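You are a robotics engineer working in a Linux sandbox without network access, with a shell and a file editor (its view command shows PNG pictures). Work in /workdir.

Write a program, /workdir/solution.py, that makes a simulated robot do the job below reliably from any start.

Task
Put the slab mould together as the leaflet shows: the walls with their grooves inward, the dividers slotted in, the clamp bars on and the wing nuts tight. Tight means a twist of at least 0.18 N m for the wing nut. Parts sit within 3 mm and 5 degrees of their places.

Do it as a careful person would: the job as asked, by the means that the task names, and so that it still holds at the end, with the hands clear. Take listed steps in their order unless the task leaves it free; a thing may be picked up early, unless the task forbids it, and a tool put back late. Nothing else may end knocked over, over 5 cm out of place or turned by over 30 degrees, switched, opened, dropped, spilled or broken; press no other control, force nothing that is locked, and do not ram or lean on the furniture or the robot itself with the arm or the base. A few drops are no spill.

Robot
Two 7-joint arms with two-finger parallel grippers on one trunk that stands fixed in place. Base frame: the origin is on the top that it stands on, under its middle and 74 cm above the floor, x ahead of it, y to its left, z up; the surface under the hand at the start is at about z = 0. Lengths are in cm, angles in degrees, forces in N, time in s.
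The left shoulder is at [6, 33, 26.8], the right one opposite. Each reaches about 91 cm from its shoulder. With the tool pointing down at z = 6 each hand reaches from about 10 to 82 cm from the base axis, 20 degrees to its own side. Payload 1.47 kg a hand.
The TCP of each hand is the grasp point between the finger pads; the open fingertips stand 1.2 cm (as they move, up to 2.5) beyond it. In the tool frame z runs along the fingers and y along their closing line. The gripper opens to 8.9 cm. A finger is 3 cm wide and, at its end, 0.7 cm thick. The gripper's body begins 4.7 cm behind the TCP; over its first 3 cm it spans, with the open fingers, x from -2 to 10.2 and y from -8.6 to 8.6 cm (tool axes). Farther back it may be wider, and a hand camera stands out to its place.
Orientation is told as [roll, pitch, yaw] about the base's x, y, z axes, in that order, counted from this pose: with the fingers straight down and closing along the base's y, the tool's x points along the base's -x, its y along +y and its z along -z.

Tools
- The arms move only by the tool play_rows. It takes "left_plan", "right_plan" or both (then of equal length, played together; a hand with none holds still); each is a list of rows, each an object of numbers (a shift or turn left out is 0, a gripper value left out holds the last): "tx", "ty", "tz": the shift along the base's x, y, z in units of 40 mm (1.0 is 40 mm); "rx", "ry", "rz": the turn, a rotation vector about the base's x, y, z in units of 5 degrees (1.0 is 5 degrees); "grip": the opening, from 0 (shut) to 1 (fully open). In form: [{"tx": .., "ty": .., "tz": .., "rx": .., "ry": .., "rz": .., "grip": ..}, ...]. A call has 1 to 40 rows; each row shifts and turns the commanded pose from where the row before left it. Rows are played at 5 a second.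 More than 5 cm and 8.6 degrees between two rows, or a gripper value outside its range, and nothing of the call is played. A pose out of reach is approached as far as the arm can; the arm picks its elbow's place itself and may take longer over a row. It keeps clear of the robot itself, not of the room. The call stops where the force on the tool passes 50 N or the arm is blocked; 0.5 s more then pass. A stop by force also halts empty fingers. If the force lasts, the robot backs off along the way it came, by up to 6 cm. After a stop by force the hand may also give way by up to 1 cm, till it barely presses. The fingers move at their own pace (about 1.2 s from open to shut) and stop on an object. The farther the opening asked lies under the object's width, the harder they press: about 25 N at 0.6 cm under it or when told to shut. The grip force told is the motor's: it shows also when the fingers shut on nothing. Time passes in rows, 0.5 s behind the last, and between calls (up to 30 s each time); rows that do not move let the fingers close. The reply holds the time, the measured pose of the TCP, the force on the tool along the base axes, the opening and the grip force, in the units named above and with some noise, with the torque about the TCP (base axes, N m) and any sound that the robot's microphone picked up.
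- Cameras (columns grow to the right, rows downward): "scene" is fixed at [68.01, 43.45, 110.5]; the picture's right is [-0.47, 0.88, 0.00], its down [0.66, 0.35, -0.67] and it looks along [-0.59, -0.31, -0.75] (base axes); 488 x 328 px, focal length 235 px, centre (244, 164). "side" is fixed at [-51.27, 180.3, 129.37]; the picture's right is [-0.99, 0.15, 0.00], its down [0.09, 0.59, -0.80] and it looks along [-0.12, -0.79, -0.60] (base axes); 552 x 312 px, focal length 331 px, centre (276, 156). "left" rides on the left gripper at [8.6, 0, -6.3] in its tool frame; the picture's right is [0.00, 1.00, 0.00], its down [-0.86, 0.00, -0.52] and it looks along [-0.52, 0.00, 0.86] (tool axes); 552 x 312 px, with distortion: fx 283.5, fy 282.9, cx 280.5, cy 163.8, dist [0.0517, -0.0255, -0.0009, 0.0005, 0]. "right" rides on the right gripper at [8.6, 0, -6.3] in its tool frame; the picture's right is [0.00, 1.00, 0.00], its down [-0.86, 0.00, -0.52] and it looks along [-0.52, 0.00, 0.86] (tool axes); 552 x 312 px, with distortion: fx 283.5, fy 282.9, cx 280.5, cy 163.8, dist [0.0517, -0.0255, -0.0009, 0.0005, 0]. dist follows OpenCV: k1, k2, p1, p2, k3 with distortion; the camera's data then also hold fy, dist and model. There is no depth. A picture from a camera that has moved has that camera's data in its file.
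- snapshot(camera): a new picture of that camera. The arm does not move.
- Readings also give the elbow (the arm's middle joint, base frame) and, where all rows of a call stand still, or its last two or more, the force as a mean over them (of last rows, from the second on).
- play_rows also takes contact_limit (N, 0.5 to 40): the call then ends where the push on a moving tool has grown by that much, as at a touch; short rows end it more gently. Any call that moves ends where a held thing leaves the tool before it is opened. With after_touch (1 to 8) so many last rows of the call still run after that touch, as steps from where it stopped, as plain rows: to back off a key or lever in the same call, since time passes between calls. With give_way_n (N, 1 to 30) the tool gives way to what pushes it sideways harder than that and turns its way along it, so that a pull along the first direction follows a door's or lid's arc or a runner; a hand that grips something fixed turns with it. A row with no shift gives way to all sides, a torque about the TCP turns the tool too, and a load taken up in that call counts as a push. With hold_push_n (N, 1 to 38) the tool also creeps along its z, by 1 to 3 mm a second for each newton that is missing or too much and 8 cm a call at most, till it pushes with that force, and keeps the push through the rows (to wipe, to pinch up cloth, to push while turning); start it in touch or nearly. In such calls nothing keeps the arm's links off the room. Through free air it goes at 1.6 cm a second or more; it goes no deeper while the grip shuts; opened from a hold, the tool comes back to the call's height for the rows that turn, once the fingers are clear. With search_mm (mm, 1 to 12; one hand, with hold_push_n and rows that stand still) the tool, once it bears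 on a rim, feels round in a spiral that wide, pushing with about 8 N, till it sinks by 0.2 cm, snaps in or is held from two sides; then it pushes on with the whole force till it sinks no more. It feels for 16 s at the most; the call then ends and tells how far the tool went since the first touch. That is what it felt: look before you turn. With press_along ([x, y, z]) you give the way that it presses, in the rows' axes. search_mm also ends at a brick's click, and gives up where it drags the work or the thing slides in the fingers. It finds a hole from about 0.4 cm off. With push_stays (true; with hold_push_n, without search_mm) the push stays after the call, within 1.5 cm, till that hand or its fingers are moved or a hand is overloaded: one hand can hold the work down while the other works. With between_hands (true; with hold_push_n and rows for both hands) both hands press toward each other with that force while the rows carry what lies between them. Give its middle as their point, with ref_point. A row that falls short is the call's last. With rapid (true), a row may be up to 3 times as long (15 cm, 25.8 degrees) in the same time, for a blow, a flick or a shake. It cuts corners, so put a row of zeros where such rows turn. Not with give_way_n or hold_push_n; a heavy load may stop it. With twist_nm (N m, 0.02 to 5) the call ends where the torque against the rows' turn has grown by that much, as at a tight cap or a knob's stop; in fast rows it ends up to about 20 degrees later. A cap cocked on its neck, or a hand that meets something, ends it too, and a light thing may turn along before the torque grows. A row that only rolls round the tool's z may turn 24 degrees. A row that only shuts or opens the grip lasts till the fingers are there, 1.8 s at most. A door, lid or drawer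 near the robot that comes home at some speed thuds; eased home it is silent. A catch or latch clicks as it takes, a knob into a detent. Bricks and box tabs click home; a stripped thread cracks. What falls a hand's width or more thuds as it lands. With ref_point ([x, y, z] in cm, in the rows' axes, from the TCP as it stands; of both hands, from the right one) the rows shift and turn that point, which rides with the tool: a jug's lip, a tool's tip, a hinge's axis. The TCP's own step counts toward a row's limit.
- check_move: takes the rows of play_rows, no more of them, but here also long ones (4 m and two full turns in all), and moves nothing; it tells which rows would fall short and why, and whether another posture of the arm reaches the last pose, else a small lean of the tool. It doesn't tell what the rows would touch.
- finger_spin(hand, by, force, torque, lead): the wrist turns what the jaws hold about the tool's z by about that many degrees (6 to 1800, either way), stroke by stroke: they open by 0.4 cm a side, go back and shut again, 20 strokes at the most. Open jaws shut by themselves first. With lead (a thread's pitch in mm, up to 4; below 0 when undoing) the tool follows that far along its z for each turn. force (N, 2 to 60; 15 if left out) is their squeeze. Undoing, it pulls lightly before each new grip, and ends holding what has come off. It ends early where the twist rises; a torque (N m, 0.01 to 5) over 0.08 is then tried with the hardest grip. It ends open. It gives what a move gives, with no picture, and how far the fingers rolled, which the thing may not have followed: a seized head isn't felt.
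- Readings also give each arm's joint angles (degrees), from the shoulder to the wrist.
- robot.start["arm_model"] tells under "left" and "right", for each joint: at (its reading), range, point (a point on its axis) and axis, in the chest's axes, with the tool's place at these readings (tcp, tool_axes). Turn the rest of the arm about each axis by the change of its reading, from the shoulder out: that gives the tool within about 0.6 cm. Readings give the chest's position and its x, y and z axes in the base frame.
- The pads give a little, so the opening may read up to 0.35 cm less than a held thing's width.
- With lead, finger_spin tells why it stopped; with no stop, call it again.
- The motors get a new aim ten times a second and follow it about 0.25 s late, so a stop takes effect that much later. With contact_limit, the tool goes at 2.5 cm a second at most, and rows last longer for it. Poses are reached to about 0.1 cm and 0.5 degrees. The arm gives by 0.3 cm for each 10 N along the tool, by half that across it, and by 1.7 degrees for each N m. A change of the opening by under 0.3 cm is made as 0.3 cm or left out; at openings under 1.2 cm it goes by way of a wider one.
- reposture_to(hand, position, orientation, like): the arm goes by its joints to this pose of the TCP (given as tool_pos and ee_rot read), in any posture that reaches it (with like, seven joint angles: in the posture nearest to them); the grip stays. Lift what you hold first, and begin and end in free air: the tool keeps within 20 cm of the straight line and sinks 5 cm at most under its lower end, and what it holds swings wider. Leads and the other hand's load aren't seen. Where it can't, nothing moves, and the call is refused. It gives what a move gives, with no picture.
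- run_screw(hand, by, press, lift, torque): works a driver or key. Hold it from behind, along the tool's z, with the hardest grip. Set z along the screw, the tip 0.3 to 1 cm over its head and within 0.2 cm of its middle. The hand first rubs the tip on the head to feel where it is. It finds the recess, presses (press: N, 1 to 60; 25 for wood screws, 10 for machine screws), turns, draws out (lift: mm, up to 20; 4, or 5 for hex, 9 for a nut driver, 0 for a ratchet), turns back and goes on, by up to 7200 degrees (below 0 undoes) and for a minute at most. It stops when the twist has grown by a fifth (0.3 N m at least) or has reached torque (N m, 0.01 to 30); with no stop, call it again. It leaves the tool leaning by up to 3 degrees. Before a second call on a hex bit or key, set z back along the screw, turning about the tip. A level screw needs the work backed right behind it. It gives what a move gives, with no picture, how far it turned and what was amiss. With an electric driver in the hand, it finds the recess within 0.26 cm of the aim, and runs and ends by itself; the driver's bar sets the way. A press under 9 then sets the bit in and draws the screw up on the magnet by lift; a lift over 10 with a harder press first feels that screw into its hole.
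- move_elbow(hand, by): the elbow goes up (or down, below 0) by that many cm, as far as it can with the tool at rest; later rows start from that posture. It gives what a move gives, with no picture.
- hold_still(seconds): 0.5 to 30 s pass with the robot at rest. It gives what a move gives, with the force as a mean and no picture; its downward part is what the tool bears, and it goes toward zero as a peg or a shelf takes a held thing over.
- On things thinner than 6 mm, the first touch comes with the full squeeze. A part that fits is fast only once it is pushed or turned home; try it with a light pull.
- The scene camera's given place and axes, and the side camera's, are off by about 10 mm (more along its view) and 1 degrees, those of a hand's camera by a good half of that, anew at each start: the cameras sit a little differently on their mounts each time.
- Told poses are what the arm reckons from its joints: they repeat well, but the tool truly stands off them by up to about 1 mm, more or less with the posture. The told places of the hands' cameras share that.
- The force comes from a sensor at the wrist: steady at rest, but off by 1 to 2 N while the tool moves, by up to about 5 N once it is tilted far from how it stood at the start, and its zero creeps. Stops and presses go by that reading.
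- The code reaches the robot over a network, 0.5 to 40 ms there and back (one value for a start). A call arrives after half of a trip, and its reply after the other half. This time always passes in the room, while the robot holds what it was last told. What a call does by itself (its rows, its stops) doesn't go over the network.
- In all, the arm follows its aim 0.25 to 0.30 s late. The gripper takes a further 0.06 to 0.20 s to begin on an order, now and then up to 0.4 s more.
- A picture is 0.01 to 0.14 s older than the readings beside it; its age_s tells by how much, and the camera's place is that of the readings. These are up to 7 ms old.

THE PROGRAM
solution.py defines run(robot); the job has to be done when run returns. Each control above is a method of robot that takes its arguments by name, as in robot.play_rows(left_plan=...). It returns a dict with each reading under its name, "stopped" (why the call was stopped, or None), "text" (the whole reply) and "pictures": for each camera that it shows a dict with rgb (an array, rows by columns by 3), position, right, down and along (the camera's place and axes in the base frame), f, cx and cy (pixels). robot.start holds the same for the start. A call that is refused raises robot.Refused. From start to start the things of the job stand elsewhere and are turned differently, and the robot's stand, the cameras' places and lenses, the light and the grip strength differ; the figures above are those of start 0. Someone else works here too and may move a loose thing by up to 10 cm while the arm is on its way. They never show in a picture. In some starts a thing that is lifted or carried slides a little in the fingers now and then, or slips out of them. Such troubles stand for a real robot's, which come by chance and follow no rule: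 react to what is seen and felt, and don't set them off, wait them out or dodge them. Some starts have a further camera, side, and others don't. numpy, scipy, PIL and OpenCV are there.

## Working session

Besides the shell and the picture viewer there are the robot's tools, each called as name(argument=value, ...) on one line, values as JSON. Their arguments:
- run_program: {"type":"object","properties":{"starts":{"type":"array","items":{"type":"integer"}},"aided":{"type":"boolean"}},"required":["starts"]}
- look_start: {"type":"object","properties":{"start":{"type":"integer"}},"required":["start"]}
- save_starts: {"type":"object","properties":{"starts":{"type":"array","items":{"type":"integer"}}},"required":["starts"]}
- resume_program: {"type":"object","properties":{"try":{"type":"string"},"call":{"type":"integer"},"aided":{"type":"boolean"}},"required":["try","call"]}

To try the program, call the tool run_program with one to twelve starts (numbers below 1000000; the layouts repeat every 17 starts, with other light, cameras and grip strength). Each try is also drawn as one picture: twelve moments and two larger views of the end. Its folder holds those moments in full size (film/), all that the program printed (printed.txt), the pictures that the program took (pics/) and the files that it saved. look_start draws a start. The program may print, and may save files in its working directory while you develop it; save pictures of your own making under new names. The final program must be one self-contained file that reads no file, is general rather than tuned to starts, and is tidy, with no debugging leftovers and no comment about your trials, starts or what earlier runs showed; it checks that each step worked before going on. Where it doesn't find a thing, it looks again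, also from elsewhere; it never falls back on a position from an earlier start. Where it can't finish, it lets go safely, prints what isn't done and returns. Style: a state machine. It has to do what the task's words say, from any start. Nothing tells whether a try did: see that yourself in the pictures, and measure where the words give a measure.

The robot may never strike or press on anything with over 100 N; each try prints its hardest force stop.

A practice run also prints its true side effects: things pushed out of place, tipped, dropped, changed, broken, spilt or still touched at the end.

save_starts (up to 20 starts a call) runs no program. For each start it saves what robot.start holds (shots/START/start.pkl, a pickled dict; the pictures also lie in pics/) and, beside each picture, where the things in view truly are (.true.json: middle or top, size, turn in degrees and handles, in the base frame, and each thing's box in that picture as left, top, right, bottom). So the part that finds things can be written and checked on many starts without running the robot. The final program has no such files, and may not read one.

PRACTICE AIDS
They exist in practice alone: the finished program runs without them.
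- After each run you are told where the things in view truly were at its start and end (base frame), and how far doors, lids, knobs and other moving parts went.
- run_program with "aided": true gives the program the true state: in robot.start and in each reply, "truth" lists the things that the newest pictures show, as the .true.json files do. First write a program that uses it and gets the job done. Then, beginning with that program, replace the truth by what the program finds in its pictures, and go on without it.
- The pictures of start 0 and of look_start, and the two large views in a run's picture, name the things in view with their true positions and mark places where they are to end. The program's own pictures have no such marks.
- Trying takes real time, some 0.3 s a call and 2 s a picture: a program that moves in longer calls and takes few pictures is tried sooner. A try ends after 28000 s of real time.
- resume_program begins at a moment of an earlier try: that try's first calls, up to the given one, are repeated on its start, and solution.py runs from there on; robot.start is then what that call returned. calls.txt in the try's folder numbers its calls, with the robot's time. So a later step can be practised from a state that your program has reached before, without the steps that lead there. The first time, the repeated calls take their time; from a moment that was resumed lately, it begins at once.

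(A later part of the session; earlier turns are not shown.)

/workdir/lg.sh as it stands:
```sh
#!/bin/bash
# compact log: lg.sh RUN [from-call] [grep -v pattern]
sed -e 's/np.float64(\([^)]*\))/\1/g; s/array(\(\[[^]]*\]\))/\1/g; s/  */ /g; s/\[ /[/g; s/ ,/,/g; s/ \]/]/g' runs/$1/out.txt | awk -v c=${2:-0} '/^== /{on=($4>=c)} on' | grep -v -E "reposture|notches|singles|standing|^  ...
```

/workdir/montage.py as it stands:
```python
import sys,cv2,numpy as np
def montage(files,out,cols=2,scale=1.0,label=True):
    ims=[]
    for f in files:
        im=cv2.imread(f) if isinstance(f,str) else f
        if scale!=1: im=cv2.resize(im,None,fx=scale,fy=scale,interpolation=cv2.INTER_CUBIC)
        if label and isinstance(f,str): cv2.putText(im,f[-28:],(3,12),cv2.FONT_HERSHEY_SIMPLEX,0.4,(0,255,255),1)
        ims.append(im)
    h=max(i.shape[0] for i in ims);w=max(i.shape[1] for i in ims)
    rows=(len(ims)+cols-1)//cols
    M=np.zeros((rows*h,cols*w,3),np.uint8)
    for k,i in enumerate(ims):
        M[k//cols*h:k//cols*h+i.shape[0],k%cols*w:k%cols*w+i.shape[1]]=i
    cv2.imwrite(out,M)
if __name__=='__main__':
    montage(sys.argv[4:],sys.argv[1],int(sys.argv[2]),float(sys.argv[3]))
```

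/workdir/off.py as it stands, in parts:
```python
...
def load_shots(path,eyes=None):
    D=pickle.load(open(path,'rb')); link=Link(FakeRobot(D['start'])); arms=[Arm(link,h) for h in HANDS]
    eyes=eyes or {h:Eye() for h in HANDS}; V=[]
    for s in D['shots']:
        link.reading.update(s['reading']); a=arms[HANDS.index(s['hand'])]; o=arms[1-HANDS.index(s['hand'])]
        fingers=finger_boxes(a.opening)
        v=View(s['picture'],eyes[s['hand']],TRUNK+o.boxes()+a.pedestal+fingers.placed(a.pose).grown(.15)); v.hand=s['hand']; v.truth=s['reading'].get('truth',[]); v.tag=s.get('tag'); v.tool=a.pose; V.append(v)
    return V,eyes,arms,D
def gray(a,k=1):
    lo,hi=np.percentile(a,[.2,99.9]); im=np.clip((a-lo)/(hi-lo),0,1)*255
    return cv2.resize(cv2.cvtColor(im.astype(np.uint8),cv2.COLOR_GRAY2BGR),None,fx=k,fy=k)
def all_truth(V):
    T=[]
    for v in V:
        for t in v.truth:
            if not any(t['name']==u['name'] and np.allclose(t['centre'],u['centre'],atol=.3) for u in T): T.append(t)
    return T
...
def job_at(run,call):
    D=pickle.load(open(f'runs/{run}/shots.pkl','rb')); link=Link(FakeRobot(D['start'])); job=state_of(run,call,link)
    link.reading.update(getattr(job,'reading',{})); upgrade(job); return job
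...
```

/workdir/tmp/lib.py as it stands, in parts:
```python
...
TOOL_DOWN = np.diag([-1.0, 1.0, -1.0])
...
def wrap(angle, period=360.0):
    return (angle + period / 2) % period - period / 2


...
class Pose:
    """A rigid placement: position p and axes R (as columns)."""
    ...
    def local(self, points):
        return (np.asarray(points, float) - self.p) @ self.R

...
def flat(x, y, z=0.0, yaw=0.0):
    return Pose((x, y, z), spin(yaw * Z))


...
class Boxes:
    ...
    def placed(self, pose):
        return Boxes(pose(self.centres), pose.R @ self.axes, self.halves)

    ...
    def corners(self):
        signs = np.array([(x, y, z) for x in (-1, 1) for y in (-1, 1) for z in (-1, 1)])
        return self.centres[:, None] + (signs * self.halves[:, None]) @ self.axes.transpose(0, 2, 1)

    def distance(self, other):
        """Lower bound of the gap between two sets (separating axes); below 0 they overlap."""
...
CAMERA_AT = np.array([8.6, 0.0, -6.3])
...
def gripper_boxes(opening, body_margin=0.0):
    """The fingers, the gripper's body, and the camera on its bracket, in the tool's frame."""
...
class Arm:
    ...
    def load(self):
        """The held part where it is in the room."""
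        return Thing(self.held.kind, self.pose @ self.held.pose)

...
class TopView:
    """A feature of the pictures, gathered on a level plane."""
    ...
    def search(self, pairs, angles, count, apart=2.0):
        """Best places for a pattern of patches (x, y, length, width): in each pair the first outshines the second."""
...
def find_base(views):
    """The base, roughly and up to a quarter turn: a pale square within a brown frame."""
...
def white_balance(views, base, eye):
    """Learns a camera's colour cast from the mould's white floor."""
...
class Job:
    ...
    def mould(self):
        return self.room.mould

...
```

```bash
cd /workdir && head -5 runs/029_start35/calls.txt | cut -c1-200; grep -n -i "stop" runs/029_start35/calls.txt | head -12 | cut -c1-260; grep -c . runs/029_start35/calls.txt; W=170 ./lg.sh 029_start35 60 "mould q|refit q|line up|^ (long|short|two|one)" | head -120
```

```text
1 1.2 s play_rows
2 2.1 s reposture_to
3 3.0 s play_rows
4 3.0 s snapshot
5 5.8 s play_rows
648
== survey call 85 real 110 clock 158.7 shot 19
 TROUBLE the left hand did not arrive: stopped in row 9 (left hand): the force on the tool passed its limit at 66 N (the readings are from after the stop); the commanded 
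 from [14.8 -32. 11. 127.3 6. 83.9 -6.5] goal [8.779 64.898 34.] [-84.987 -30.799 0. 126.999 0.001 83.792 0.017]
 at left [37.78 30.48 34.02] [-5.6 0.3 171.4] [3.6 -31.6 3.8 127.7 -3.6 83.3 -1.4] F [0. -0.2 0.] T [0.01 -0.01 0.] w 8.83 0.3
 stops so far: 11, the hardest at 86 N | stopped in row 9 (left hand): the force on the tool passed its limit at 66 N (the readings are from after the stop); the commande
 way left winding 2.0 23
 TROUBLE the left hand did not arrive: stopped in row 4 (left hand): the force on the tool passed its limit at 59 N (the readings are from after the stop); the commanded 
 from [3.6 -31.6 3.8 127.7 -3.6 83.3 -1.4] goal [19.514 62.022 34.] [-64.987 -30.799 0. 126.999 0.001 83.792 0.017]
 at left [37.79 30.97 33.92] [-8.4 0.2 171.5] [3.1 -31.7 5.1 128.1 -5.8 83.2 -0.4] F [0. -0.7 -0.2] T [0.06 0.02 0.01] w 8.81 0.1
 stops so far: 12, the hardest at 86 N | stopped in row 4 (left hand): the force on the tool passed its limit at 59 N (the readings are from after the stop); the commande
 way left winding 2.0 17
 TROUBLE the left hand did not arrive: stopped in row 4 (left hand): the force on the tool passed its limit at 76 N (the readings are from after the stop); the commanded 
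 from [3.1 -31.7 5.1 128.1 -5.8 83.2 -0.4] goal [28.617 55.647 34.] [-44.987 -30.799 0. 126.999 0.001 83.792 0.017]
 at left [37.81 31.58 33.81] [-12.5 0.6 170.8] [2.8 -32.4 6.7 129.2 -9. 82.3 0.5] F [0.3 0.8 -0.2] T [-0.13 0.06 0.] w 8.52 0.3
 stops so far: 13, the hardest at 86 N | stopped in row 4 (left hand): the force on the tool passed its limit at 76 N (the readings are from after the stop); the commande
 way left winding 2.0 21
 TROUBLE the left hand did not arrive: stopped in row 5 (left hand): the force on the tool passed its limit at 57 N (the readings are from after the stop); the commanded 
 from [2.8 -32.4 6.7 129.2 -9. 82.3 0.5] goal [32.83 39.724 31.343] [-8.125 -32.997 0. 131.757 -6.616 89.422 1.25]
 at left [36.04 33.77 33.58] [-16.2 -0.3 169.6] [2.2 -36.3 6.5 132.7 -12.4 83.1 -1.5] F [0.2 2.4 -1.] T [-0.22 0.08 0.05] w 8.23 0.0
 stops so far: 14, the hardest at 86 N | stopped in row 5 (left hand): the force on the tool passed its limit at 57 N (the readings are from after the stop); the commande
 way left winding 2.0 12
 TROUBLE the left hand did not arrive: stopped in row 5 (left hand): the force on the tool passed its limit at 66 N (the readings are from after the stop); the commanded 
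 from [2.2 -36.3 6.5 132.7 -12.4 83.1 -1.5] goal [35.461 40.61 33.917] [-8.113 -34.503 0. 130.045 -8.076 84.345 3.169]
 at left [35.64 34.51 33.78] [-18.4 -0.1 170.] [1.6 -37.5 7.2 133.6 -14.2 83.2 -1.1] F [-0.4 -1.2 -0.4] T [0.13 -0.03 -0.01] w 8.23 0.2
 stops so far: 15, the hardest at 86 N | stopped in row 5 (left hand): the force on the tool passed its limit at 66 N (the readings are from after the stop); the commande
 way left winding 2.0 12
 TROUBLE the left hand did not arrive: stopped in row 6 (left hand): the force on the tool passed its limit at 55 N (the readings are from after the stop); the commanded 
 from [1.6 -37.5 7.2 133.6 -14.2 83.2 -1.1] goal [32.511 40.122 33.359] [-7.566 -39.574 0. 133.828 -8.399 86.919 2.003]
 at left [33.85 35.9 33.59] [-18.3 0.5 171.6] [0.9 -41.7 5.9 136.5 -14.4 83.8 -1.6] F [0. -0.7 0.1] T [0.04 0.03 0.02] w 8.23 0.1
 stops so far: 16, the hardest at 86 N | stopped in row 6 (left hand): the force on the tool passed its limit at 55 N (the readings are from after the stop); the commande
 way left winding 2.0 7
 TROUBLE the left hand did not arrive: stopped in row 5 (left hand): the force on the tool passed its limit at 66 N (the readings are from after the stop); the commanded 
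 from [0.9 -41.7 5.9 136.5 -14.4 83.8 -1.6] goal [37.279 35.766 34.032] [-3.311 -32.255 0. 128.046 -2.236 83.907 0.396]
 at left [34.28 34.91 33.04] [-12.9 3.9 173.4] [1. -43.2 3.9 138.1 -10.2 80.7 -1.] F [-0.4 0.5 0.] T [-0.1 -0.03 -0.02] w 8.23 0.0
 stops so far: 17, the hardest at 86 N | stopped in row 5 (left hand): the force on the tool passed its limit at 66 N (the readings are from after the stop); the commande
 way left winding 2.0 4
 TROUBLE the left hand did not arrive: stopped in row 2 (left hand): the force on the tool passed its limit at 54 N (the readings are from after the stop); the commanded 
 from [1. -43.2 3.9 138.1 -10.2 80.7 -1.] goal [31.891 35.286 34.] [-4.984 -42.798 0. 134.381 0.001 88.411 0.02]
 at left [31.73 34.3 33.77] [-4. 0.5 178.8] [0.4 -44. 0.3 135.5 -3.7 87.9 -0.4] F [-0.5 0.3 0.1] T [-0.08 -0.07 0.02] w 8.23 0.1
 stops so far: 18, the hardest at 86 N | stopped in row 2 (left hand): the force on the tool passed its limit at 54 N (the readings are from after the stop); the commande
 way left winding 2.0 7
 nut? 0.53 q 0.79 [31.131 -9.029 0.9] [31.309 -9.339 0.659] 6
 nut? 0.51 q 0.82 [42.428 -50.351 0.9] [42.758 -50.158 0.649] 6
 nut? 0.49 q 0.74 [42.393 2.347 0.9] [42.37 2.592 0.626] 6
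 nut? 0.48 q 0.71 [26.992 -38.806 0.9] [27.026 -38.562 0.632] 6
 nut? 0.12 q 0.21 [62.617 11.544 0.9] [62.322 11.68 0.519] 5
 nut? 0.12 q 0.21 [55.324 16.686 0.9] [56.099 17.753 -1.24] 3
 eyes [[0.206, 0.268, 0.529, 0.445, 0.238, -0.9], [0.336, -0.113, 1.404, -0.483, -0.155, 0.466]] [0.96, 0.99, 1.0, 0.99, 1.0, 0.84, 1.0, 0.95, 0.98, 0.96] base [60.234 -3
 found long wall [50.158 -20.639 3.305] -135.0
 found long wall [46.641 -17.116 3.319] -135.0
 found short wall [39.561 -10.032 3.336] -135.0
 found short wall [43.086 -13.556 3.326] -135.0
 found one-slot divider [75.289 -57.009 2.993] 45.4
 found one-slot divider [72.665 -54.442 2.97] 45.4
 found two-slot divider [70.105 -51.8 2.959] 45.5
 found clamp bar [76.592 -62.576 1.395] 45.4
 found clamp bar [80.243 -66.15 1.467] 45.0
 found wing nut [31.309 -9.339 0.659] 37.9
 found wing nut [42.758 -50.158 0.649] 128.9
 found wing nut [42.37 2.592 0.626] -165.7
 found wing nut [27.026 -38.562 0.632] 159.6
== make_room call 130 real 303 clock 253.1 shot 27
 slide [0. 0. 0.]
== choose call 130 real 329 clock 253.1 shot 27
 plan long wall [50.158 -20.639 3.305] [('right', [-1.6, 0., 4.825], [0., 0., -1.], 0.4, [0., 8.8, 2.], 0)] [] None
== hover call 130 real 333 clock 253.1 shot 27
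 TROUBLE the left hand did not arrive: stopped in row 6 (left hand): the force on the tool passed its limit at 57 N (the readings are from after the stop); the commanded 
 from [7.6 -31.3 5.4 127.2 2.8 83.9 -2.9] goal [13.018 64.229 33.994] [-77.296 -30.83 0. 127.032 0.001 83.777 0.024]
 at left [37.78 30.59 33.98] [-5.4 -0.1 171.4] [3.3 -31.2 3.7 127.4 -3.4 83.6 -1.8] F [0. -0.3 -0.2] T [-0.05 0.03 0.01] w 8.23 0.0
 stops so far: 19, the hardest at 86 N | stopped in row 6 (left hand): the force on the tool passed its limit at 57 N (the readings are from after the stop); the commande
 way left winding 2.0 23
 TROUBLE the left hand did not arrive: stopped in row 4 (left hand): the force on the tool passed its limit at 76 N (the readings are from after the stop); the commanded 
 from [3.3 -31.2 3.7 127.4 -3.4 83.6 -1.8] goal [19.514 62.022 34.] [-64.987 -30.799 0. 126.999 0.001 83.792 0.017]
 at left [38.03 31.27 33.67] [-10.7 1.9 170.6] [2.9 -33. 5.9 130. -7.5 80.9 -0.2] F [0.6 1.6 -0.6] T [-0.19 0.1 0.] w 8.23 0.4
 stops so far: 20, the hardest at 86 N | stopped in row 4 (left hand): the force on the tool passed its limit at 76 N (the readings are from after the stop); the commande
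 way left winding 2.0 18
 TROUBLE the left hand did not arrive: stopped in row 4 (left hand): the force on the tool passed its limit at 60 N (the readings are from after the stop); the commanded 
 from [2.9 -33. 5.9 130. -7.5 80.9 -0.2] goal [28.617 55.647 34.] [-44.987 -30.799 0. 126.999 0.001 83.792 0.017]
 at left [37.97 31.68 33.68] [-13. 1.7 170.7] [2.5 -33.2 7. 130.3 -9.3 80.9 0.6] F [0.1 0.3 -0.5] T [-0.07 0.03 -0.02] w 7.97 1.4
 stops so far: 21, the hardest at 86 N | stopped in row 4 (left hand): the force on the tool passed its limit at 60 N (the readings are from after the stop); the commande
 way left winding 2.0 21
 TROUBLE the left hand did not arrive: stopped in row 8 (left hand): the force on the tool passed its limit at 59 N (the readings are from after the stop); the commanded 
 from [2.5 -33.2 7. 130.3 -9.3 80.9 0.6] goal [33.703 36.673 31.321] [-2.155 -36.302 0. 134.504 -6.209 85.7 -20.106]
 at left [33.9 34.12 31.96] [-10.9 -5.4 158.3] [4.6 -38.2 2.3 135.5 -10.5 85.1 -14.6] F [-0.9 -1.3 0.3] T [0.11 -0.02 0.05] w 7.61 0.2
 stops so far: 22, the hardest at 86 N | stopped in row 8 (left hand): the force on the tool passed its limit at 59 N (the readings are from after the stop); the commande
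 way left winding 2.0 11
 TROUBLE the left hand did not arrive: stopped in row 5 (left hand): the force on the tool passed its limit at 57 N (the readings are from after the stop); the commanded 
 from [4.6 -38.2 2.3 135.5 -10.5 85.1 -14.6] goal [34.992 46.544 34.] [-24.987 -30.799 0. 126.999 0.001 83.792 0.017]
 at left [34.4 35.02 32.56] [-13.1 -2.4 169.7] [1.2 -38.1 4.2 134.8 -10.8 84.4 -5.] F [0.4 -0.2 0.] T [0. 0.06 0.] w 7.2 0.2
 stops so far: 23, the hardest at 86 N | stopped in row 5 (left hand): the force on the tool passed its limit at 57 N (the readings are from after the stop); the commande
 way left winding 2.0 11
 TROUBLE the left hand did not arrive: stopped in row 6 (left hand): the force on the tool passed its limit at 57 N (the readings are from after the stop); the commanded 
 from [1.2 -38.1 4.2 134.8 -10.8 84.4 -5.] goal [30.738 40.52 31.751] [-11.994 -40.516 0. 136.257 -5.138 88.065 -0.956]
 at left [32.08 36.81 32.33] [-14.7 -1.6 171.] [0.1 -44. 3.3 139. -12.5 85. -5.6] F [0. -0.9 -0.3] T [0.08 0.04 0.02] w 6.79 0.1
 stops so far: 24, the hardest at 86 N | stopped in row 6 (left hand): the force on the tool passed its limit at 57 N (the readings are from after the stop); the commande
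 way left winding 2.0 7
 TROUBLE the left hand did not arrive: stopped in row 4 (left hand): the force on the tool passed its limit at 58 N (the readings are from after the stop); the commanded 
 from [0.1 -44. 3.3 139. -12.5 85. -5.6] goal [36.977 35.592 33.682] [-3.49 -32.417 0. 128.587 -1.623 84.128 0.481]
 at left [32.68 35.76 31.8] [-10.4 1.7 174.3] [-0.1 -44.7 2.2 140.2 -8.7 82.2 -3.1] F [-0.2 0.8 -1.3] T [-0.1 0. 0.] w 6.79 0.0
 stops so far: 25, the hardest at 86 N | stopped in row 4 (left hand): the force on the tool passed its limit at 58 N (the readings are from after the stop); the commande
 way left winding 2.0 3
 TROUBLE the left hand did not arrive: stopped in row 2 (left hand): the force on the tool passed its limit at 57 N (the readings are from after the stop); the commanded 
 from [-0.1 -44.7 2.2 140.2 -8.7 82.2 -3.1] goal [31.891 35.286 34.] [-4.984 -42.798 0. 134.381 0.001 88.411 0.02]
 at left [31.49 34.24 33.28] [-3.3 -1.6 179.4] [-0.6 -42.6 0.6 135.2 -2.9 89. -0.7] F [-0.1 -0.3 -0.4] T [0. -0.01 -0.01] w 6.79 0.1
 stops so far: 26, the hardest at 86 N | stopped in row 2 (left hand): the force on the tool passed its limit at 57 N (the readings are from after the stop); the commande
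 way left winding 2.0 6
 relocated [50.184 -20.635 3.284] [0.026 0.004 -0.022] [-0. 0. 0.059]
== pick_up call 144 real 367 clock 307.0 shot 28
 down False ([0.006, -0.059, -0.014], [0.149, 0.003, 0.017])
 gripped 1.2 1.2 ([0.006, -0.069, -0.024], [0.079, -0.068, -0.083])
== line_up call 150 real 375 clock 316.0 shot 28
 TROUBLE the left hand did not arrive: stopped in row 6 (left hand): the force on the tool passed its limit at 70 N (the readings are from after the stop); the commanded 
 from [6.5 -31.5 5.6 127.5 4.1 83.5 -2.7] goal [13.017 64.234 33.994] [-77.362 -30.848 0. 127.052 0.085 83.744 0.055]
 at left [37.76 30.82 33.87] [-6. -0.2 170.1] [2.8 -31.4 4.3 127.7 -3.8 83.4 -3.1] F [0.3 2.5 -0.4] T [-0.3 0.06 0.03] w 6.79 0.0
 stops so far: 27, the hardest at 86 N | stopped in row 6 (left hand): the force on the tool passed its limit at 70 N (the readings are from after the stop); the commande
 way left winding 2.0 23
 TROUBLE the left hand did not arrive: stopped in row 4 (left hand): the force on the tool passed its limit at 59 N (the readings are from after the stop); the commanded 
 from [2.8 -31.4 4.3 127.7 -3.8 83.4 -3.1] goal [19.514 62.022 34.] [-64.987 -30.799 0. 126.999 0.001 83.792 0.017]
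 at left [37.89 31.28 33.96] [-8.8 0.2 169.4] [2.4 -31.9 5.3 128.3 -6.1 82.8 -2.9] F [-0.2 -0.1 -0.5] T [-0.03 0. 0.02] w 6.79 0.2
 stops so far: 28, the hardest at 86 N | stopped in row 4 (left hand): the force on the tool passed its limit at 59 N (the readings are from after the stop); the commande
```

View /workdir/runs/029_start35/film.png

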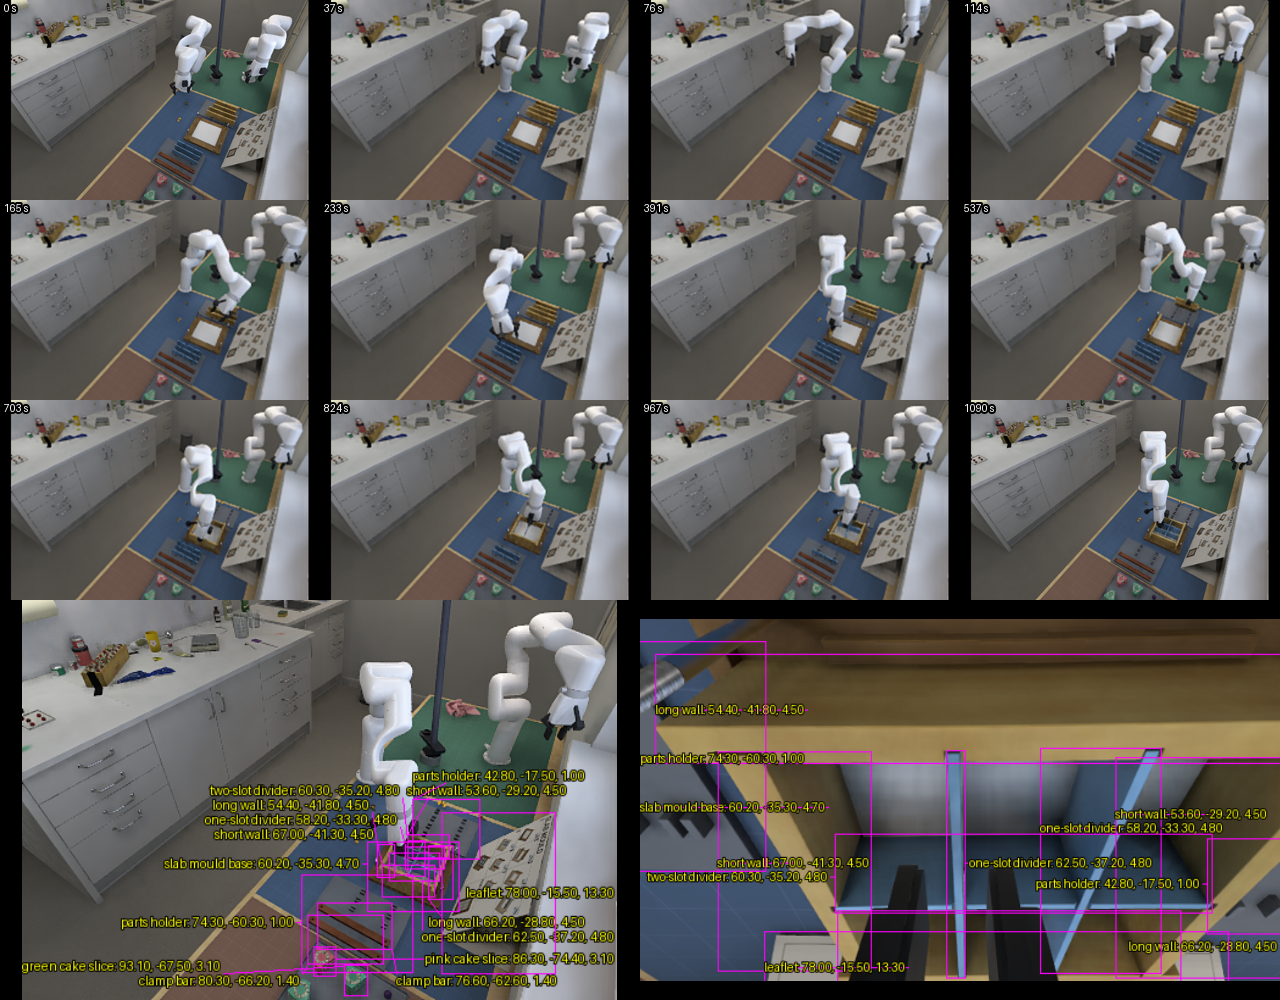

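```bash
cd /workdir && sed -n 1,12p runs/029_start35/out.txt | cut -c1-250; ls runs/029_start35 runs/029_start35/film | head -40; for r in runs/02[238]_start1 runs/028_start18; do echo $r; grep -c "passed its limit" $r/out.txt; done
```

```text
== look_around call 0 real 0 clock 0.0 shot 0
   reposture left [  30.1   11.5   11.8   78.    -2.3   90.7 -138.3]
   reposture right [-64.9 -21.1  30.8 109.4  10.6  89.  143.9]
   reposture right [  17.2  -22.3  -33.5  109.8  -12.1   88.9 -138.2]
== calibrate call 25 real 23 clock 31.3 shot 10
   reposture left [ 39.9  43.6  21.5  72.3 -25.8  47.4 -48.1]
   reposture left [ 13.4 -51.3  -7.6 107.5 -15.1 122.7   7. ]
   TROUBLE the left hand did not arrive: stopped in row 8 (left hand): the force on the tool passed its limit at 52 N (the readings are from after the stop); the commanded pose is now the measured one
     from [-15.4 -50.   -0.1 108.5  -7.2 118.6 -12.5] goal [ 8.779 64.898 49.999] [-84.985 -20.598   0.     91.373   0.001 109.218   0.017]
     at left [14.77 49.28 50.3 ] [  -7.1    6.8 -145.4] [-25.4 -51.1  -8.3 109.1 -15.4 114.4  -3.3] F [-0.2 -0.4  0.6] T [ 0.02 -0.02  0.01] w 8.88 0.0
      stops so far: 1, the hardest at 52 N | stopped in row 8 (left hand): the force on the tool passed its limit at 52 N (the readings are from after the stop); the commanded pose is now the measured one
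   way left winding 2.0 10
runs/029_start35:
calls.txt
film
film.png
out.txt
pics
printed.txt
shots.pkl
solution.py
states.pkl

runs/029_start35/film:
00_0s.png
01_37s.png
02_76s.png
03_114s.png
04_165s.png
05_233s.png
06_391s.png
07_537s.png
08_703s.png
09_824s.png
10_967s.png
11_1090s.png
runs/022_start1
0
runs/028_start18
0
```

```bash
cd /workdir && python - <<'P'
from off import *
import re
for run in ('029_start35','028_start18'):
    S=pickle.load(open(f'runs/{run}/states.pkl','rb')); c=sorted(S)[3]; job=job_at(run,c); f=job.room.fixtures
    foot=Pose(f.centres[2],f.axes[2])@Pose((0,-28.75,-75))
    print(run,'foot',foot.p,foot.yaw,'base',job.mould.base.pose.p)
    if run.endswith('35'):
        L=[l for l in open(f'runs/{run}/out.txt') if l.strip().startswith('at left')]
        arm=job.arms[0]
        for l in L[:26]:
            a=[np.array(x.split(),float) for x in re.findall(r'\[([^\]]*)\]',l)]
            pose=Pose(a[0],Rotation.from_euler('xyz',a[1],degrees=True).as_matrix()@TOOL_DOWN)
            hb=gripper_boxes(8.8).placed(pose); cs=foot.local(hb.corners().reshape(-1,3)); k=np.argmax(cs[:,1])
            print(foot.local(a[0]).round(1),'far corner',cs[k].round(1),'cam',foot.local(pose(CAMERA_AT)).round(1),'model gap %.1f'%hb.distance(f))
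P
python montage.py tmp/m1.png 2 1 runs/029_start35/film/00_0s.png runs/029_start35/film/04_165s.png runs/028_start18/film/00*.png runs/028_start18/film/06*.png
```

```text
029_start35 foot [123.34  -46.634   0.   ] -46.50000000000002 base [ 60.234 -35.335  -0.031]
[-144.3  -12.7   50.3] far corner [-143.    -2.5   60.1] cam [-142.3   -5.1   57.5] model gap 20.0
[-144.2  -11.8   49.5] far corner [-143.    -2.4   60.1] cam [-142.3   -4.8   57.3] model gap 19.9
[-143.8  -10.7   48.4] far corner [-143.1   -3.    60.4] cam [-142.3   -5.    57.3] model gap 20.3
[-143.    -9.2   47.6] far corner [-142.9   -2.5   60.2] cam [-141.9   -4.3   57. ] model gap 18.7
[-142.1   -7.9   46.9] far corner [-143.    -2.5   57.4] cam [-141.8   -3.9   56.8] model gap 15.7
[-140.7   -7.7   46.2] far corner [-142.5   -3.1   56.9] cam [-141.2   -4.4   56.3] model gap 15.2
[-139.6   -7.3   46. ] far corner [-142.3   -3.    56.7] cam [-141.    -4.4   56.2] model gap 14.7
[-135.9   -7.8   44.2] far corner [-138.    -2.8   54.7] cam [-136.9   -4.4   54.3] model gap 13.1
[-133.    -8.    43.5] far corner [-135.4   -2.4   56.3] cam [-133.9   -4.1   53.4] model gap 12.8
[-128.8   -9.    41.2] far corner [-129.9   -2.2   53.6] cam [-128.7   -4.4   50.8] model gap 13.4
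[-114.8   -9.    34. ] far corner [-118.1   -1.4   40.4] cam [-107.7   -4.2   40.3] model gap 9.9
[-115.2   -8.6   33.9] far corner [-118.2   -1.3   40.7] cam [-107.9   -4.1   40.2] model gap 9.8
[-115.6   -8.2   33.8] far corner [-118.3   -1.3   41.1] cam [-108.    -4.1   40.1] model gap 9.8
[-118.4   -8.    33.6] far corner [-120.6   -1.3   41.3] cam [-110.4   -4.3   39.6] model gap 9.8
[-119.2   -7.8   33.8] far corner [-121.3   -1.4   41.8] cam [-111.1   -4.2   39.7] model gap 9.9
[-121.5   -8.1   33.6] far corner [-123.8   -1.8   41.6] cam [-113.5   -4.4   39.6] model gap 10.3
[-120.5   -8.5   33. ] far corner [-111.8   -1.9   42.3] cam [-113.3   -4.3   39.8] model gap 10.5
[-121.8  -10.7   33.8] far corner [-114.3   -2.1   42.3] cam [-115.4   -5.    40.1] model gap 11.8
[-114.9   -8.9   34. ] far corner [-118.2   -1.3   40.4] cam [-107.8   -4.1   40.2] model gap 9.8
[-115.2   -8.3   33.7] far corner [-118.2   -1.3   40.8] cam [-107.8   -4.1   40.1] model gap 9.8
[-115.6   -8.    33.7] far corner [-118.4   -1.2   41.1] cam [-108.    -4.1   40.1] model gap 9.7
[-120.1   -9.3   32. ] far corner [-120.7   -1.5   38.8] cam [-111.3   -6.5   37.3] model gap 10.0
[-120.5   -8.3   32.6] far corner [-122.7   -1.2   39.9] cam [-112.5   -4.2   38.3] model gap 9.7
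[-123.3   -8.8   32.3] far corner [-125.7   -1.9   39.9] cam [-115.4   -4.7   38.2] model gap 10.4
[-122.2   -9.    31.8] far corner [-113.6   -1.9   40.6] cam [-115.1   -4.4   38.2] model gap 10.7
[-121.9  -11.    33.3] far corner [-114.4   -2.    41.4] cam [-115.5   -4.9   39.3] model gap 11.4
028_start18 foot [ 70.597 -22.488   0.   ] -46.5 base [ 60.343 -35.216  -0.191]
```

View /workdir/tmp/m1.png

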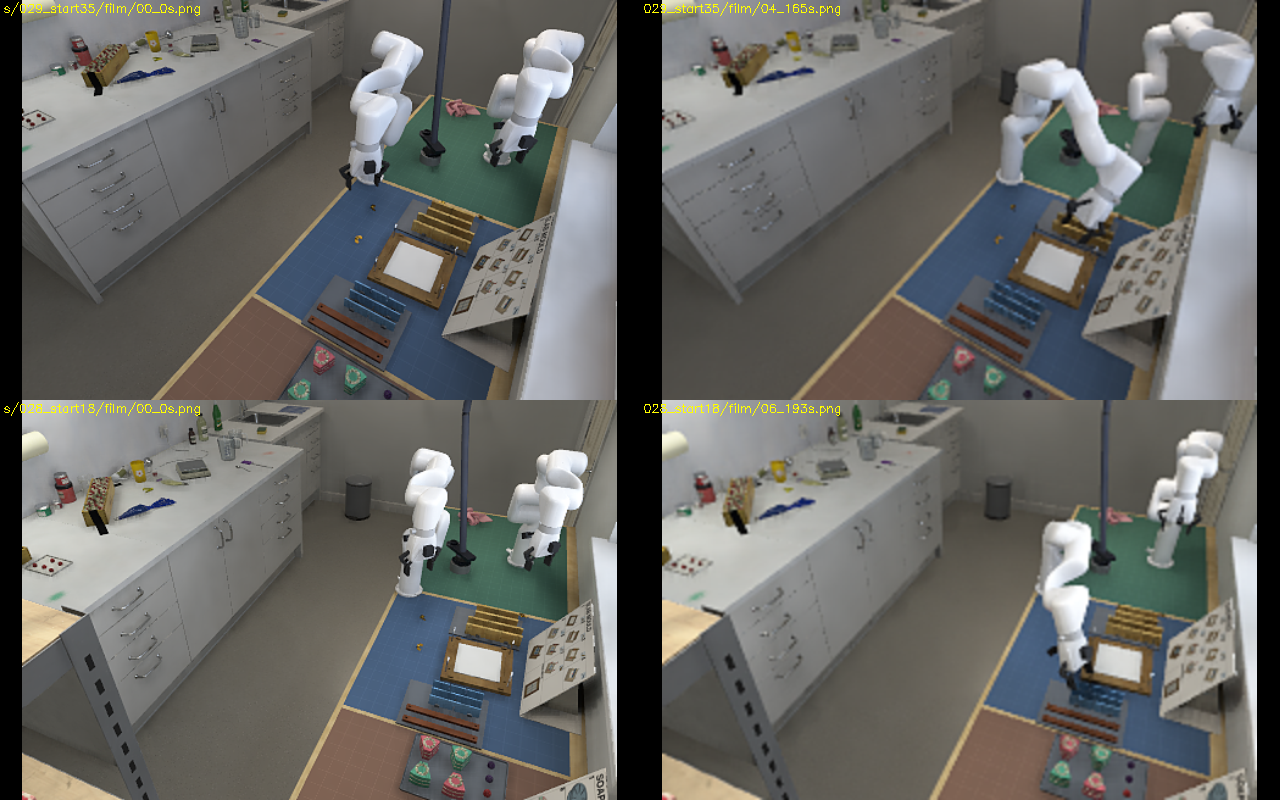

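```bash
cd /workdir && cat > t40.py <<'P'
from off import *
runs=sorted(glob.glob('runs/02[2389]_start*'))
if len(sys.argv)>1: runs=[r for r in runs if any(r.endswith('start'+a) for a in sys.argv[1:])]
ims=[]
for r in runs:
    V,eyes,arms,D=load_shots(r+'/shots.pkl'); T=all_truth(V); V=V[:10]
    base=find_base(V)
    for e in eyes.values(): white_balance(V,base,e)
    lf=[t for t in T if t['name']=='leaflet'][0]
    pairs = [((x, 1.2, 13, 1.2), (x, -0.9, 13, 0.8)) for x in (-13.5, 0, 13.5)]
    pairs += [((end * 19, 1.5, 2.4, 2), (end * 23.5, 0.5, 2.4, 2)) for end in (-1, 1)]
    plan = TopView(V, paleness, base, (40, 40), 0.4)
    c=plan.search(pairs, np.arange(0, 360, 1.5), 3,8)
    L=flat(*lf['centre'][:2],0,lf['yaw'] if 'yaw' in lf else lf['turn'])
    print(r[5:],' | '.join('%.2f base at %s true-local %s %.0f'%(s,p.local(base.p)[:2].round(0),L.local(p.p)[:2].round(1),wrap(p.yaw-L.yaw)) for s,p in c[:2]),flush=True)
    if len(sys.argv)>1: ims.append(gray(plan.values[::-1],2))
if ims: cv2.imwrite('tmp/m1.png',np.hstack(ims))
P
python - <<'P'
import pickle
D=pickle.load(open('/workdir/runs/029_start35/shots.pkl','rb')); print([t for s in D['shots'][:10] for t in s['reading'].get('truth',[]) if t['name']=='leaflet'][0])
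P
export OMP_NUM_THREADS=1; timeout 550 python t40.py
```

```text
022_start0 0.25 base at [  2. -20.] true-local [  0.3 -10. ] -0 | 0.18 base at [18. 10.] true-local [-15.3 -40. ] -0
022_start1 0.21 base at [  3. -16.] true-local [ -1.2 -10.1] -0 | 0.17 base at [ 45. -38.] true-local [-46.    8.6] 4
022_start3 0.22 base at [  1. -15.] true-local [-0.2 -9.8] 0 | 0.15 base at [-54. -32.] true-local [51.5 11.5] 4
022_start4 0.23 base at [  1. -14.] true-local [-0.2 -9.7] -0 | 0.14 base at [ 54. -36.] true-local [-55.3   8.4] 4
022_start5 0.29 base at [  2. -17.] true-local [  0.8 -10.1] -0 | 0.19 base at [57. 17.] true-local [ 24.  -82.2] 94
022_start6 0.26 base at [ -1. -17.] true-local [-0.  -9.9] 0 | 0.14 base at [ 57. -35.] true-local [-36.5 -82.9] 89
022_start7 0.29 base at [  4. -19.] true-local [ -0.2 -10.1] -0 | 0.23 base at [54. -8.] true-local [ 58.1 -31.8] -174
022_start8 0.27 base at [ -2. -20.] true-local [ 0.7 -9.9] 1 | 0.21 base at [12.  9.] true-local [-11.7 -40.9] 7
023_start10 0.21 base at [ -0. -19.] true-local [ -0.  -10.1] -0 | 0.15 base at [-57. -27.] true-local [ 21.1 -87.8] -95
023_start11 0.31 base at [ -1. -16.] true-local [ -0.2 -10.2] 0 | 0.17 base at [ 8. 21.] true-local [-22.2 -19. ] -90
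023_start12 0.21 base at [ -2. -18.] true-local [ -0.2 -10. ] 0 | 0.15 base at [13. 10.] true-local [-13.4 -39.9] 10
023_start13 0.23 base at [  2. -18.] true-local [  1.3 -10.1] -0 | 0.19 base at [-54. -38.] true-local [-34.3  26.6] 90
023_start14 0.24 base at [ -1. -17.] true-local [  1.3 -10.6] -0 | 0.17 base at [-56. -34.] true-local [54.6  9.9] 3
023_start15 0.26 base at [  0. -18.] true-local [  0.7 -10.2] -0 | 0.13 base at [-50. -35.] true-local [49.2  9.2] 3
023_start16 0.27 base at [ -0. -16.] true-local [-0.2 -9.8] 0 | 0.20 base at [-57. -33.] true-local [57.   5.5] -2
023_start9 0.26 base at [-13. -14.] true-local [ -0.8 -10.3] -0 | 0.16 base at [ 55. -37.] true-local [-70.7   9.6] 3
028_start17 0.25 base at [  0. -20.] true-local [ 1.5 -9.8] 0 | 0.14 base at [-12.  10.] true-local [ 12.7 -40.3] -4
028_start18 0.24 base at [  2. -16.] true-local [ -0.1 -10.2] -0 | 0.14 base at [-42. -35.] true-local [ 39.4 -66. ] -86
028_start19 0.30 base at [ -5. -19.] true-local [  0.8 -10.1] 0 | 0.21 base at [-57. -30.] true-local [-58.7 -62.3] -176
028_start20 0.25 base at [ -0. -15.] true-local [ 0.9 -9.8] 0 | 0.16 base at [-57. -38.] true-local [-54.2 -65.1] -177
028_start21 0.30 base at [ -0. -14.] true-local [  0.6 -10.4] 0 | 0.18 base at [-57. -34.] true-local [57. 10.] 0
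028_start22 0.27 base at [  3. -17.] true-local [ -0.3 -10. ] 0 | 0.20 base at [ 54. -38.] true-local [-50.5  12.6] -2
028_start23 0.26 base at [ -1. -17.] true-local [ 0.6 -9.7] -1 | 0.16 base at [57. 37.] true-local [-33.3  32.4] -94
028_start24 0.30 base at [  4. -20.] true-local [ 0.2 -9.9] -0 | 0.17 base at [ 52. -30.] true-local [31.7 23.7] -88
028_start25 0.27 base at [ -0. -20.] true-local [  0.4 -10.3] -0 | 0.19 base at [-11.  10.] true-local [ 10.7 -40.3] -2
028_start28 0.17 base at [ -1. -18.] true-local [ 0.2 -9.4] 0 | 0.15 base at [ 54. -39.] true-local [-55.6  10.4] 2
028_start30 0.29 base at [  3. -18.] true-local [  0.2 -10.1] -0 | 0.19 base at [-19.  11.] true-local [ 21.5 -39.5] -0
028_start33 0.16 base at [ -3. -18.] true-local [ 0.5 -8.5] 3 | 0.15 base at [ 8. 20.] true-local [-21.8 -17.8] -90
029_start35 0.24 base at [-52. -38.] true-local [53.9 11. ] -1 | 0.24 base at [  1. -17.] true-local [ 0.5 -9.8] 1
029_start38 0.26 base at [  2. -14.] true-local [ -0.6 -10. ] 0 | 0.15 base at [ 52. -34.] true-local [-51.4   9.6] 0
029_start39 0.22 base at [  4. -17.] true-local [ -0.3 -10.3] -2 | 0.16 base at [-45. -42.] true-local [-46.1 -64.7] 174
029_start42 0.29 base at [ -1. -20.] true-local [-0.5 -9.8] 1 | 0.20 base at [13. 10.] true-local [-12.9 -41.4] 7
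029_start43 0.27 base at [-13. -15.] true-local [-0.2 -9.7] 0 | 0.16 base at [10.  8.] true-local [-21.4 -14.5] -90
029_start44 0.28 base at [  0. -19.] true-local [ -1.1 -10.3] -2 | 0.17 base at [ 51. -37.] true-local [-48.7  12.3] -5
029_start45 0.25 base at [ -1. -16.] true-local [-0.3 -9.9] -0 | 0.17 base at [ 54. -38.] true-local [-57.    8.5] 3
029_start46 0.29 base at [ -2. -18.] true-local [ 0.4 -9.8] -0 | 0.19 base at [ 57. -38.] true-local [-60.8   7.1] 3
029_start47 0.24 base at [  3. -19.] true-local [  0.1 -10.2] 1 | 0.17 base at [-17.  10.] true-local [ 20.3 -39.5] -0
029_start48 0.22 base at [ -2. -17.] true-local [  1.3 -10.2] -0 | 0.15 base at [-51. -36.] true-local [49.9  9.9] 2
029_start49 0.31 base at [ -0. -18.] true-local [  0.8 -10. ] 0 | 0.15 base at [12.  9.] true-local [ -8.7 -39. ] 12
029_start50 0.28 base at [ -0. -16.] true-local [ -1.  -10.2] 0 | 0.21 base at [57.  1.] true-local [  1.7 -82.9] 92Traceback (most recent call last):
  File "<stdin>", line 2, in <module>
IndexError: list index out of range
```

```bash
cd /workdir && for s in 44 45 46 48; do echo "--- $s"; grep -B3 -A14 -m1 "is not where it was" runs/029_start$s/out.txt | grep -v "notches\|reposture" | sed -e 's/  */ /g; s/array//g' | cut -c1-190; done
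```

```text
--- 44
 plan one-slot divider [ 35.894 -37.587 2.957] [('right', ([ 2.4 , -0. , 4.188]), ([ 0., 0., -1.]), np.float64(0.9), ([-2.87, 0. , 2.6 ]), 0)] [] None
== hover call 431 real 825 clock 799.8 shot 62
 refit q 0.00 0.50 [0. 0.] [0. 0. 0. 0. 0. 0.] [1. 1. 0.03 0. 0. 3. ]
 TROUBLE the one-slot divider is not where it was
== search_near call 435 real 830 clock 807.5 shot 63
 stray 0.49 q 0.26 0.12 gap 5.14 False False [ 37.492 -51.578 9.39 ] [ 0.344 -0.863 0.37 ] [0.047 0.028 0.022 0.42 0.405 0.254]
 stray 0.47 q 0.00 0.50 gap -2.54 False False [ 38.219 -49.714 -0.446] [-0.017 -0.161 0.987] [ 1. 1. 1. 15. 6. 4.]
 stray 0.45 q 0.22 0.28 gap 8.24 False False [ 38.763 -51.087 10.758] [-0.058 0.867 -0.495] [0.011 0.022 0.034 0.386 0.308 0.21 ]
 stray 0.41 q 0.00 0.50 gap 0.61 False True [ 38.65 -49.475 3.242] [ 0.01 -0.101 0.995] [ 1. 1. 1. 15. 6. 4.]
 stray 0.41 q 0.00 0.50 gap 0.61 False True [ 38.655 -49.468 3.234] [ 0.012 -0.098 0.995] [ 1. 1. 1. 15. 6. 4.]
--- 45
 plan clamp bar [ 31.474 -52.496 1.332] [('right', ([ 4.6 , -0. , 2.724]), ([ 0., 0., -1.]), np.float64(0.6), ([-9., 0., 7.]), 180)] [] None
== hover call 550 real 998 clock 966.9 shot 72
 refit q 0.00 0.50 [0. 0.] [0. 0. 0. 0. 0. 0.] [1. 1. 0.03 0. 0. 3. ]
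 TROUBLE the clamp bar is not where it was
== search_near call 554 real 1004 clock 975.9 shot 73
 stray 0.79 q 0.00 0.50 gap 0.77 False True [ 31.457 -52.502 1.177] [0.001 0.042 0.999] [ 1. 1. 1. 15. 6. 4.]
 stray 0.79 q 0.00 0.50 gap 0.77 False True [ 31.45 -52.501 1.178] [0.002 0.039 0.999] [ 1. 1. 1. 15. 6. 4.]
 stray 0.79 q 0.00 0.50 gap 0.77 False True [ 31.458 -52.502 1.171] [0. 0.039 0.999] [ 1. 1. 1. 15. 6. 4.]
 stray 0.55 q 0.00 0.50 gap -0.15 False True [ 31.283 -52.414 0.874] [-0.01 0.995 -0.1 ] [ 1. 1. 1. 15. 6. 4.]
 stray 0.55 q 0.00 0.50 gap -0.16 False True [ 31.286 -52.444 0.873] [-0.011 0.995 -0.095] [ 1. 1. 1. 15. 6. 4.]
--- 46
 refit q 0.91 0.14 [69. 5.] [ 0.031 -0.364 -0. 0. 0. -0.692] [0.998 0.013 0.03 0. 0. 0.053]
 TROUBLE the two-slot divider is not where it was
== search_near call 513 real 999 clock 943.2 shot 71
 stray 0.68 q 0.99 0.54 gap 1.00 False False [ 33.751 -29.527 2.995] [-0.004 -0.034 0.999] [0.022 0.059 0.005 1.559 0.058 0.032]
 stray 0.68 q 0.99 0.54 gap 1.00 False False [ 33.621 -29.548 2.996] [-0.004 -0.04 0.999] [0.029 0.059 0.005 1.565 0.059 0.032]
 stray 0.41 q 0.53 0.20 gap -0.30 False True [ 44.73 -57.987 0.594] [-0.027 0.945 -0.326] [0.814 0.508 0.225 2.188 0.461 1.019]
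 stray 0.40 q 0.52 0.10 gap 0.35 False True [ 28.392 -45.695 2.194] [ 0.014 -0.853 0.522] [0.082 0.027 0.018 0.783 0.208 0.167]
 stray 0.38 q 0.52 0.67 gap -2.87 False False [ 18.997 -58.501 0.699] [ 0.178 -0.137 -0.974] [ 0.954 0.477 0.726 13.273 4.304 0.737]
 stray 0.34 q 0.36 0.33 gap 1.60 False False [ 34.279 -31.354 8.344] [ 0.081 -0.301 -0.95 ] [0.024 0.07 0.007 1.846 0.065 0.077]
 find two-slot divider [ 33.285 -28.921 2. ] []
--- 48
== hover call 769 real 1475 clock 1216.6 shot 65
 refit q 0.00 0.50 [0. 0.] [0. 0. 0. 0. 0. 0.] [1. 1. 0.03 0. 0. 3. ]
 TROUBLE the one-slot divider is not where it was
== search_near call 775 real 1483 clock 1229.8 shot 66
 stray 0.74 q 0.00 0.50 gap 0.86 False True [ 34.493 -17.064 2.832] [ 0.002 -0.027 1. ] [ 1. 1. 1. 15. 6. 4.]
 stray 0.74 q 0.00 0.50 gap 0.86 False True [ 34.49 -17.148 2.835] [-0.003 -0.011 1. ] [ 1. 1. 1. 15. 6. 4.]
 stray 0.47 q 0.00 0.50 gap -0.30 False True [ 27.627 -24.583 1.274] [ 0.083 0.932 -0.352] [ 1. 1. 1. 15. 6. 4.]
 stray 0.47 q 0.00 0.50 gap 0.59 False True [ 34.597 -18.239 2.722] [-0.013 0.904 -0.427] [ 1. 1. 1. 15. 6. 4.]
```

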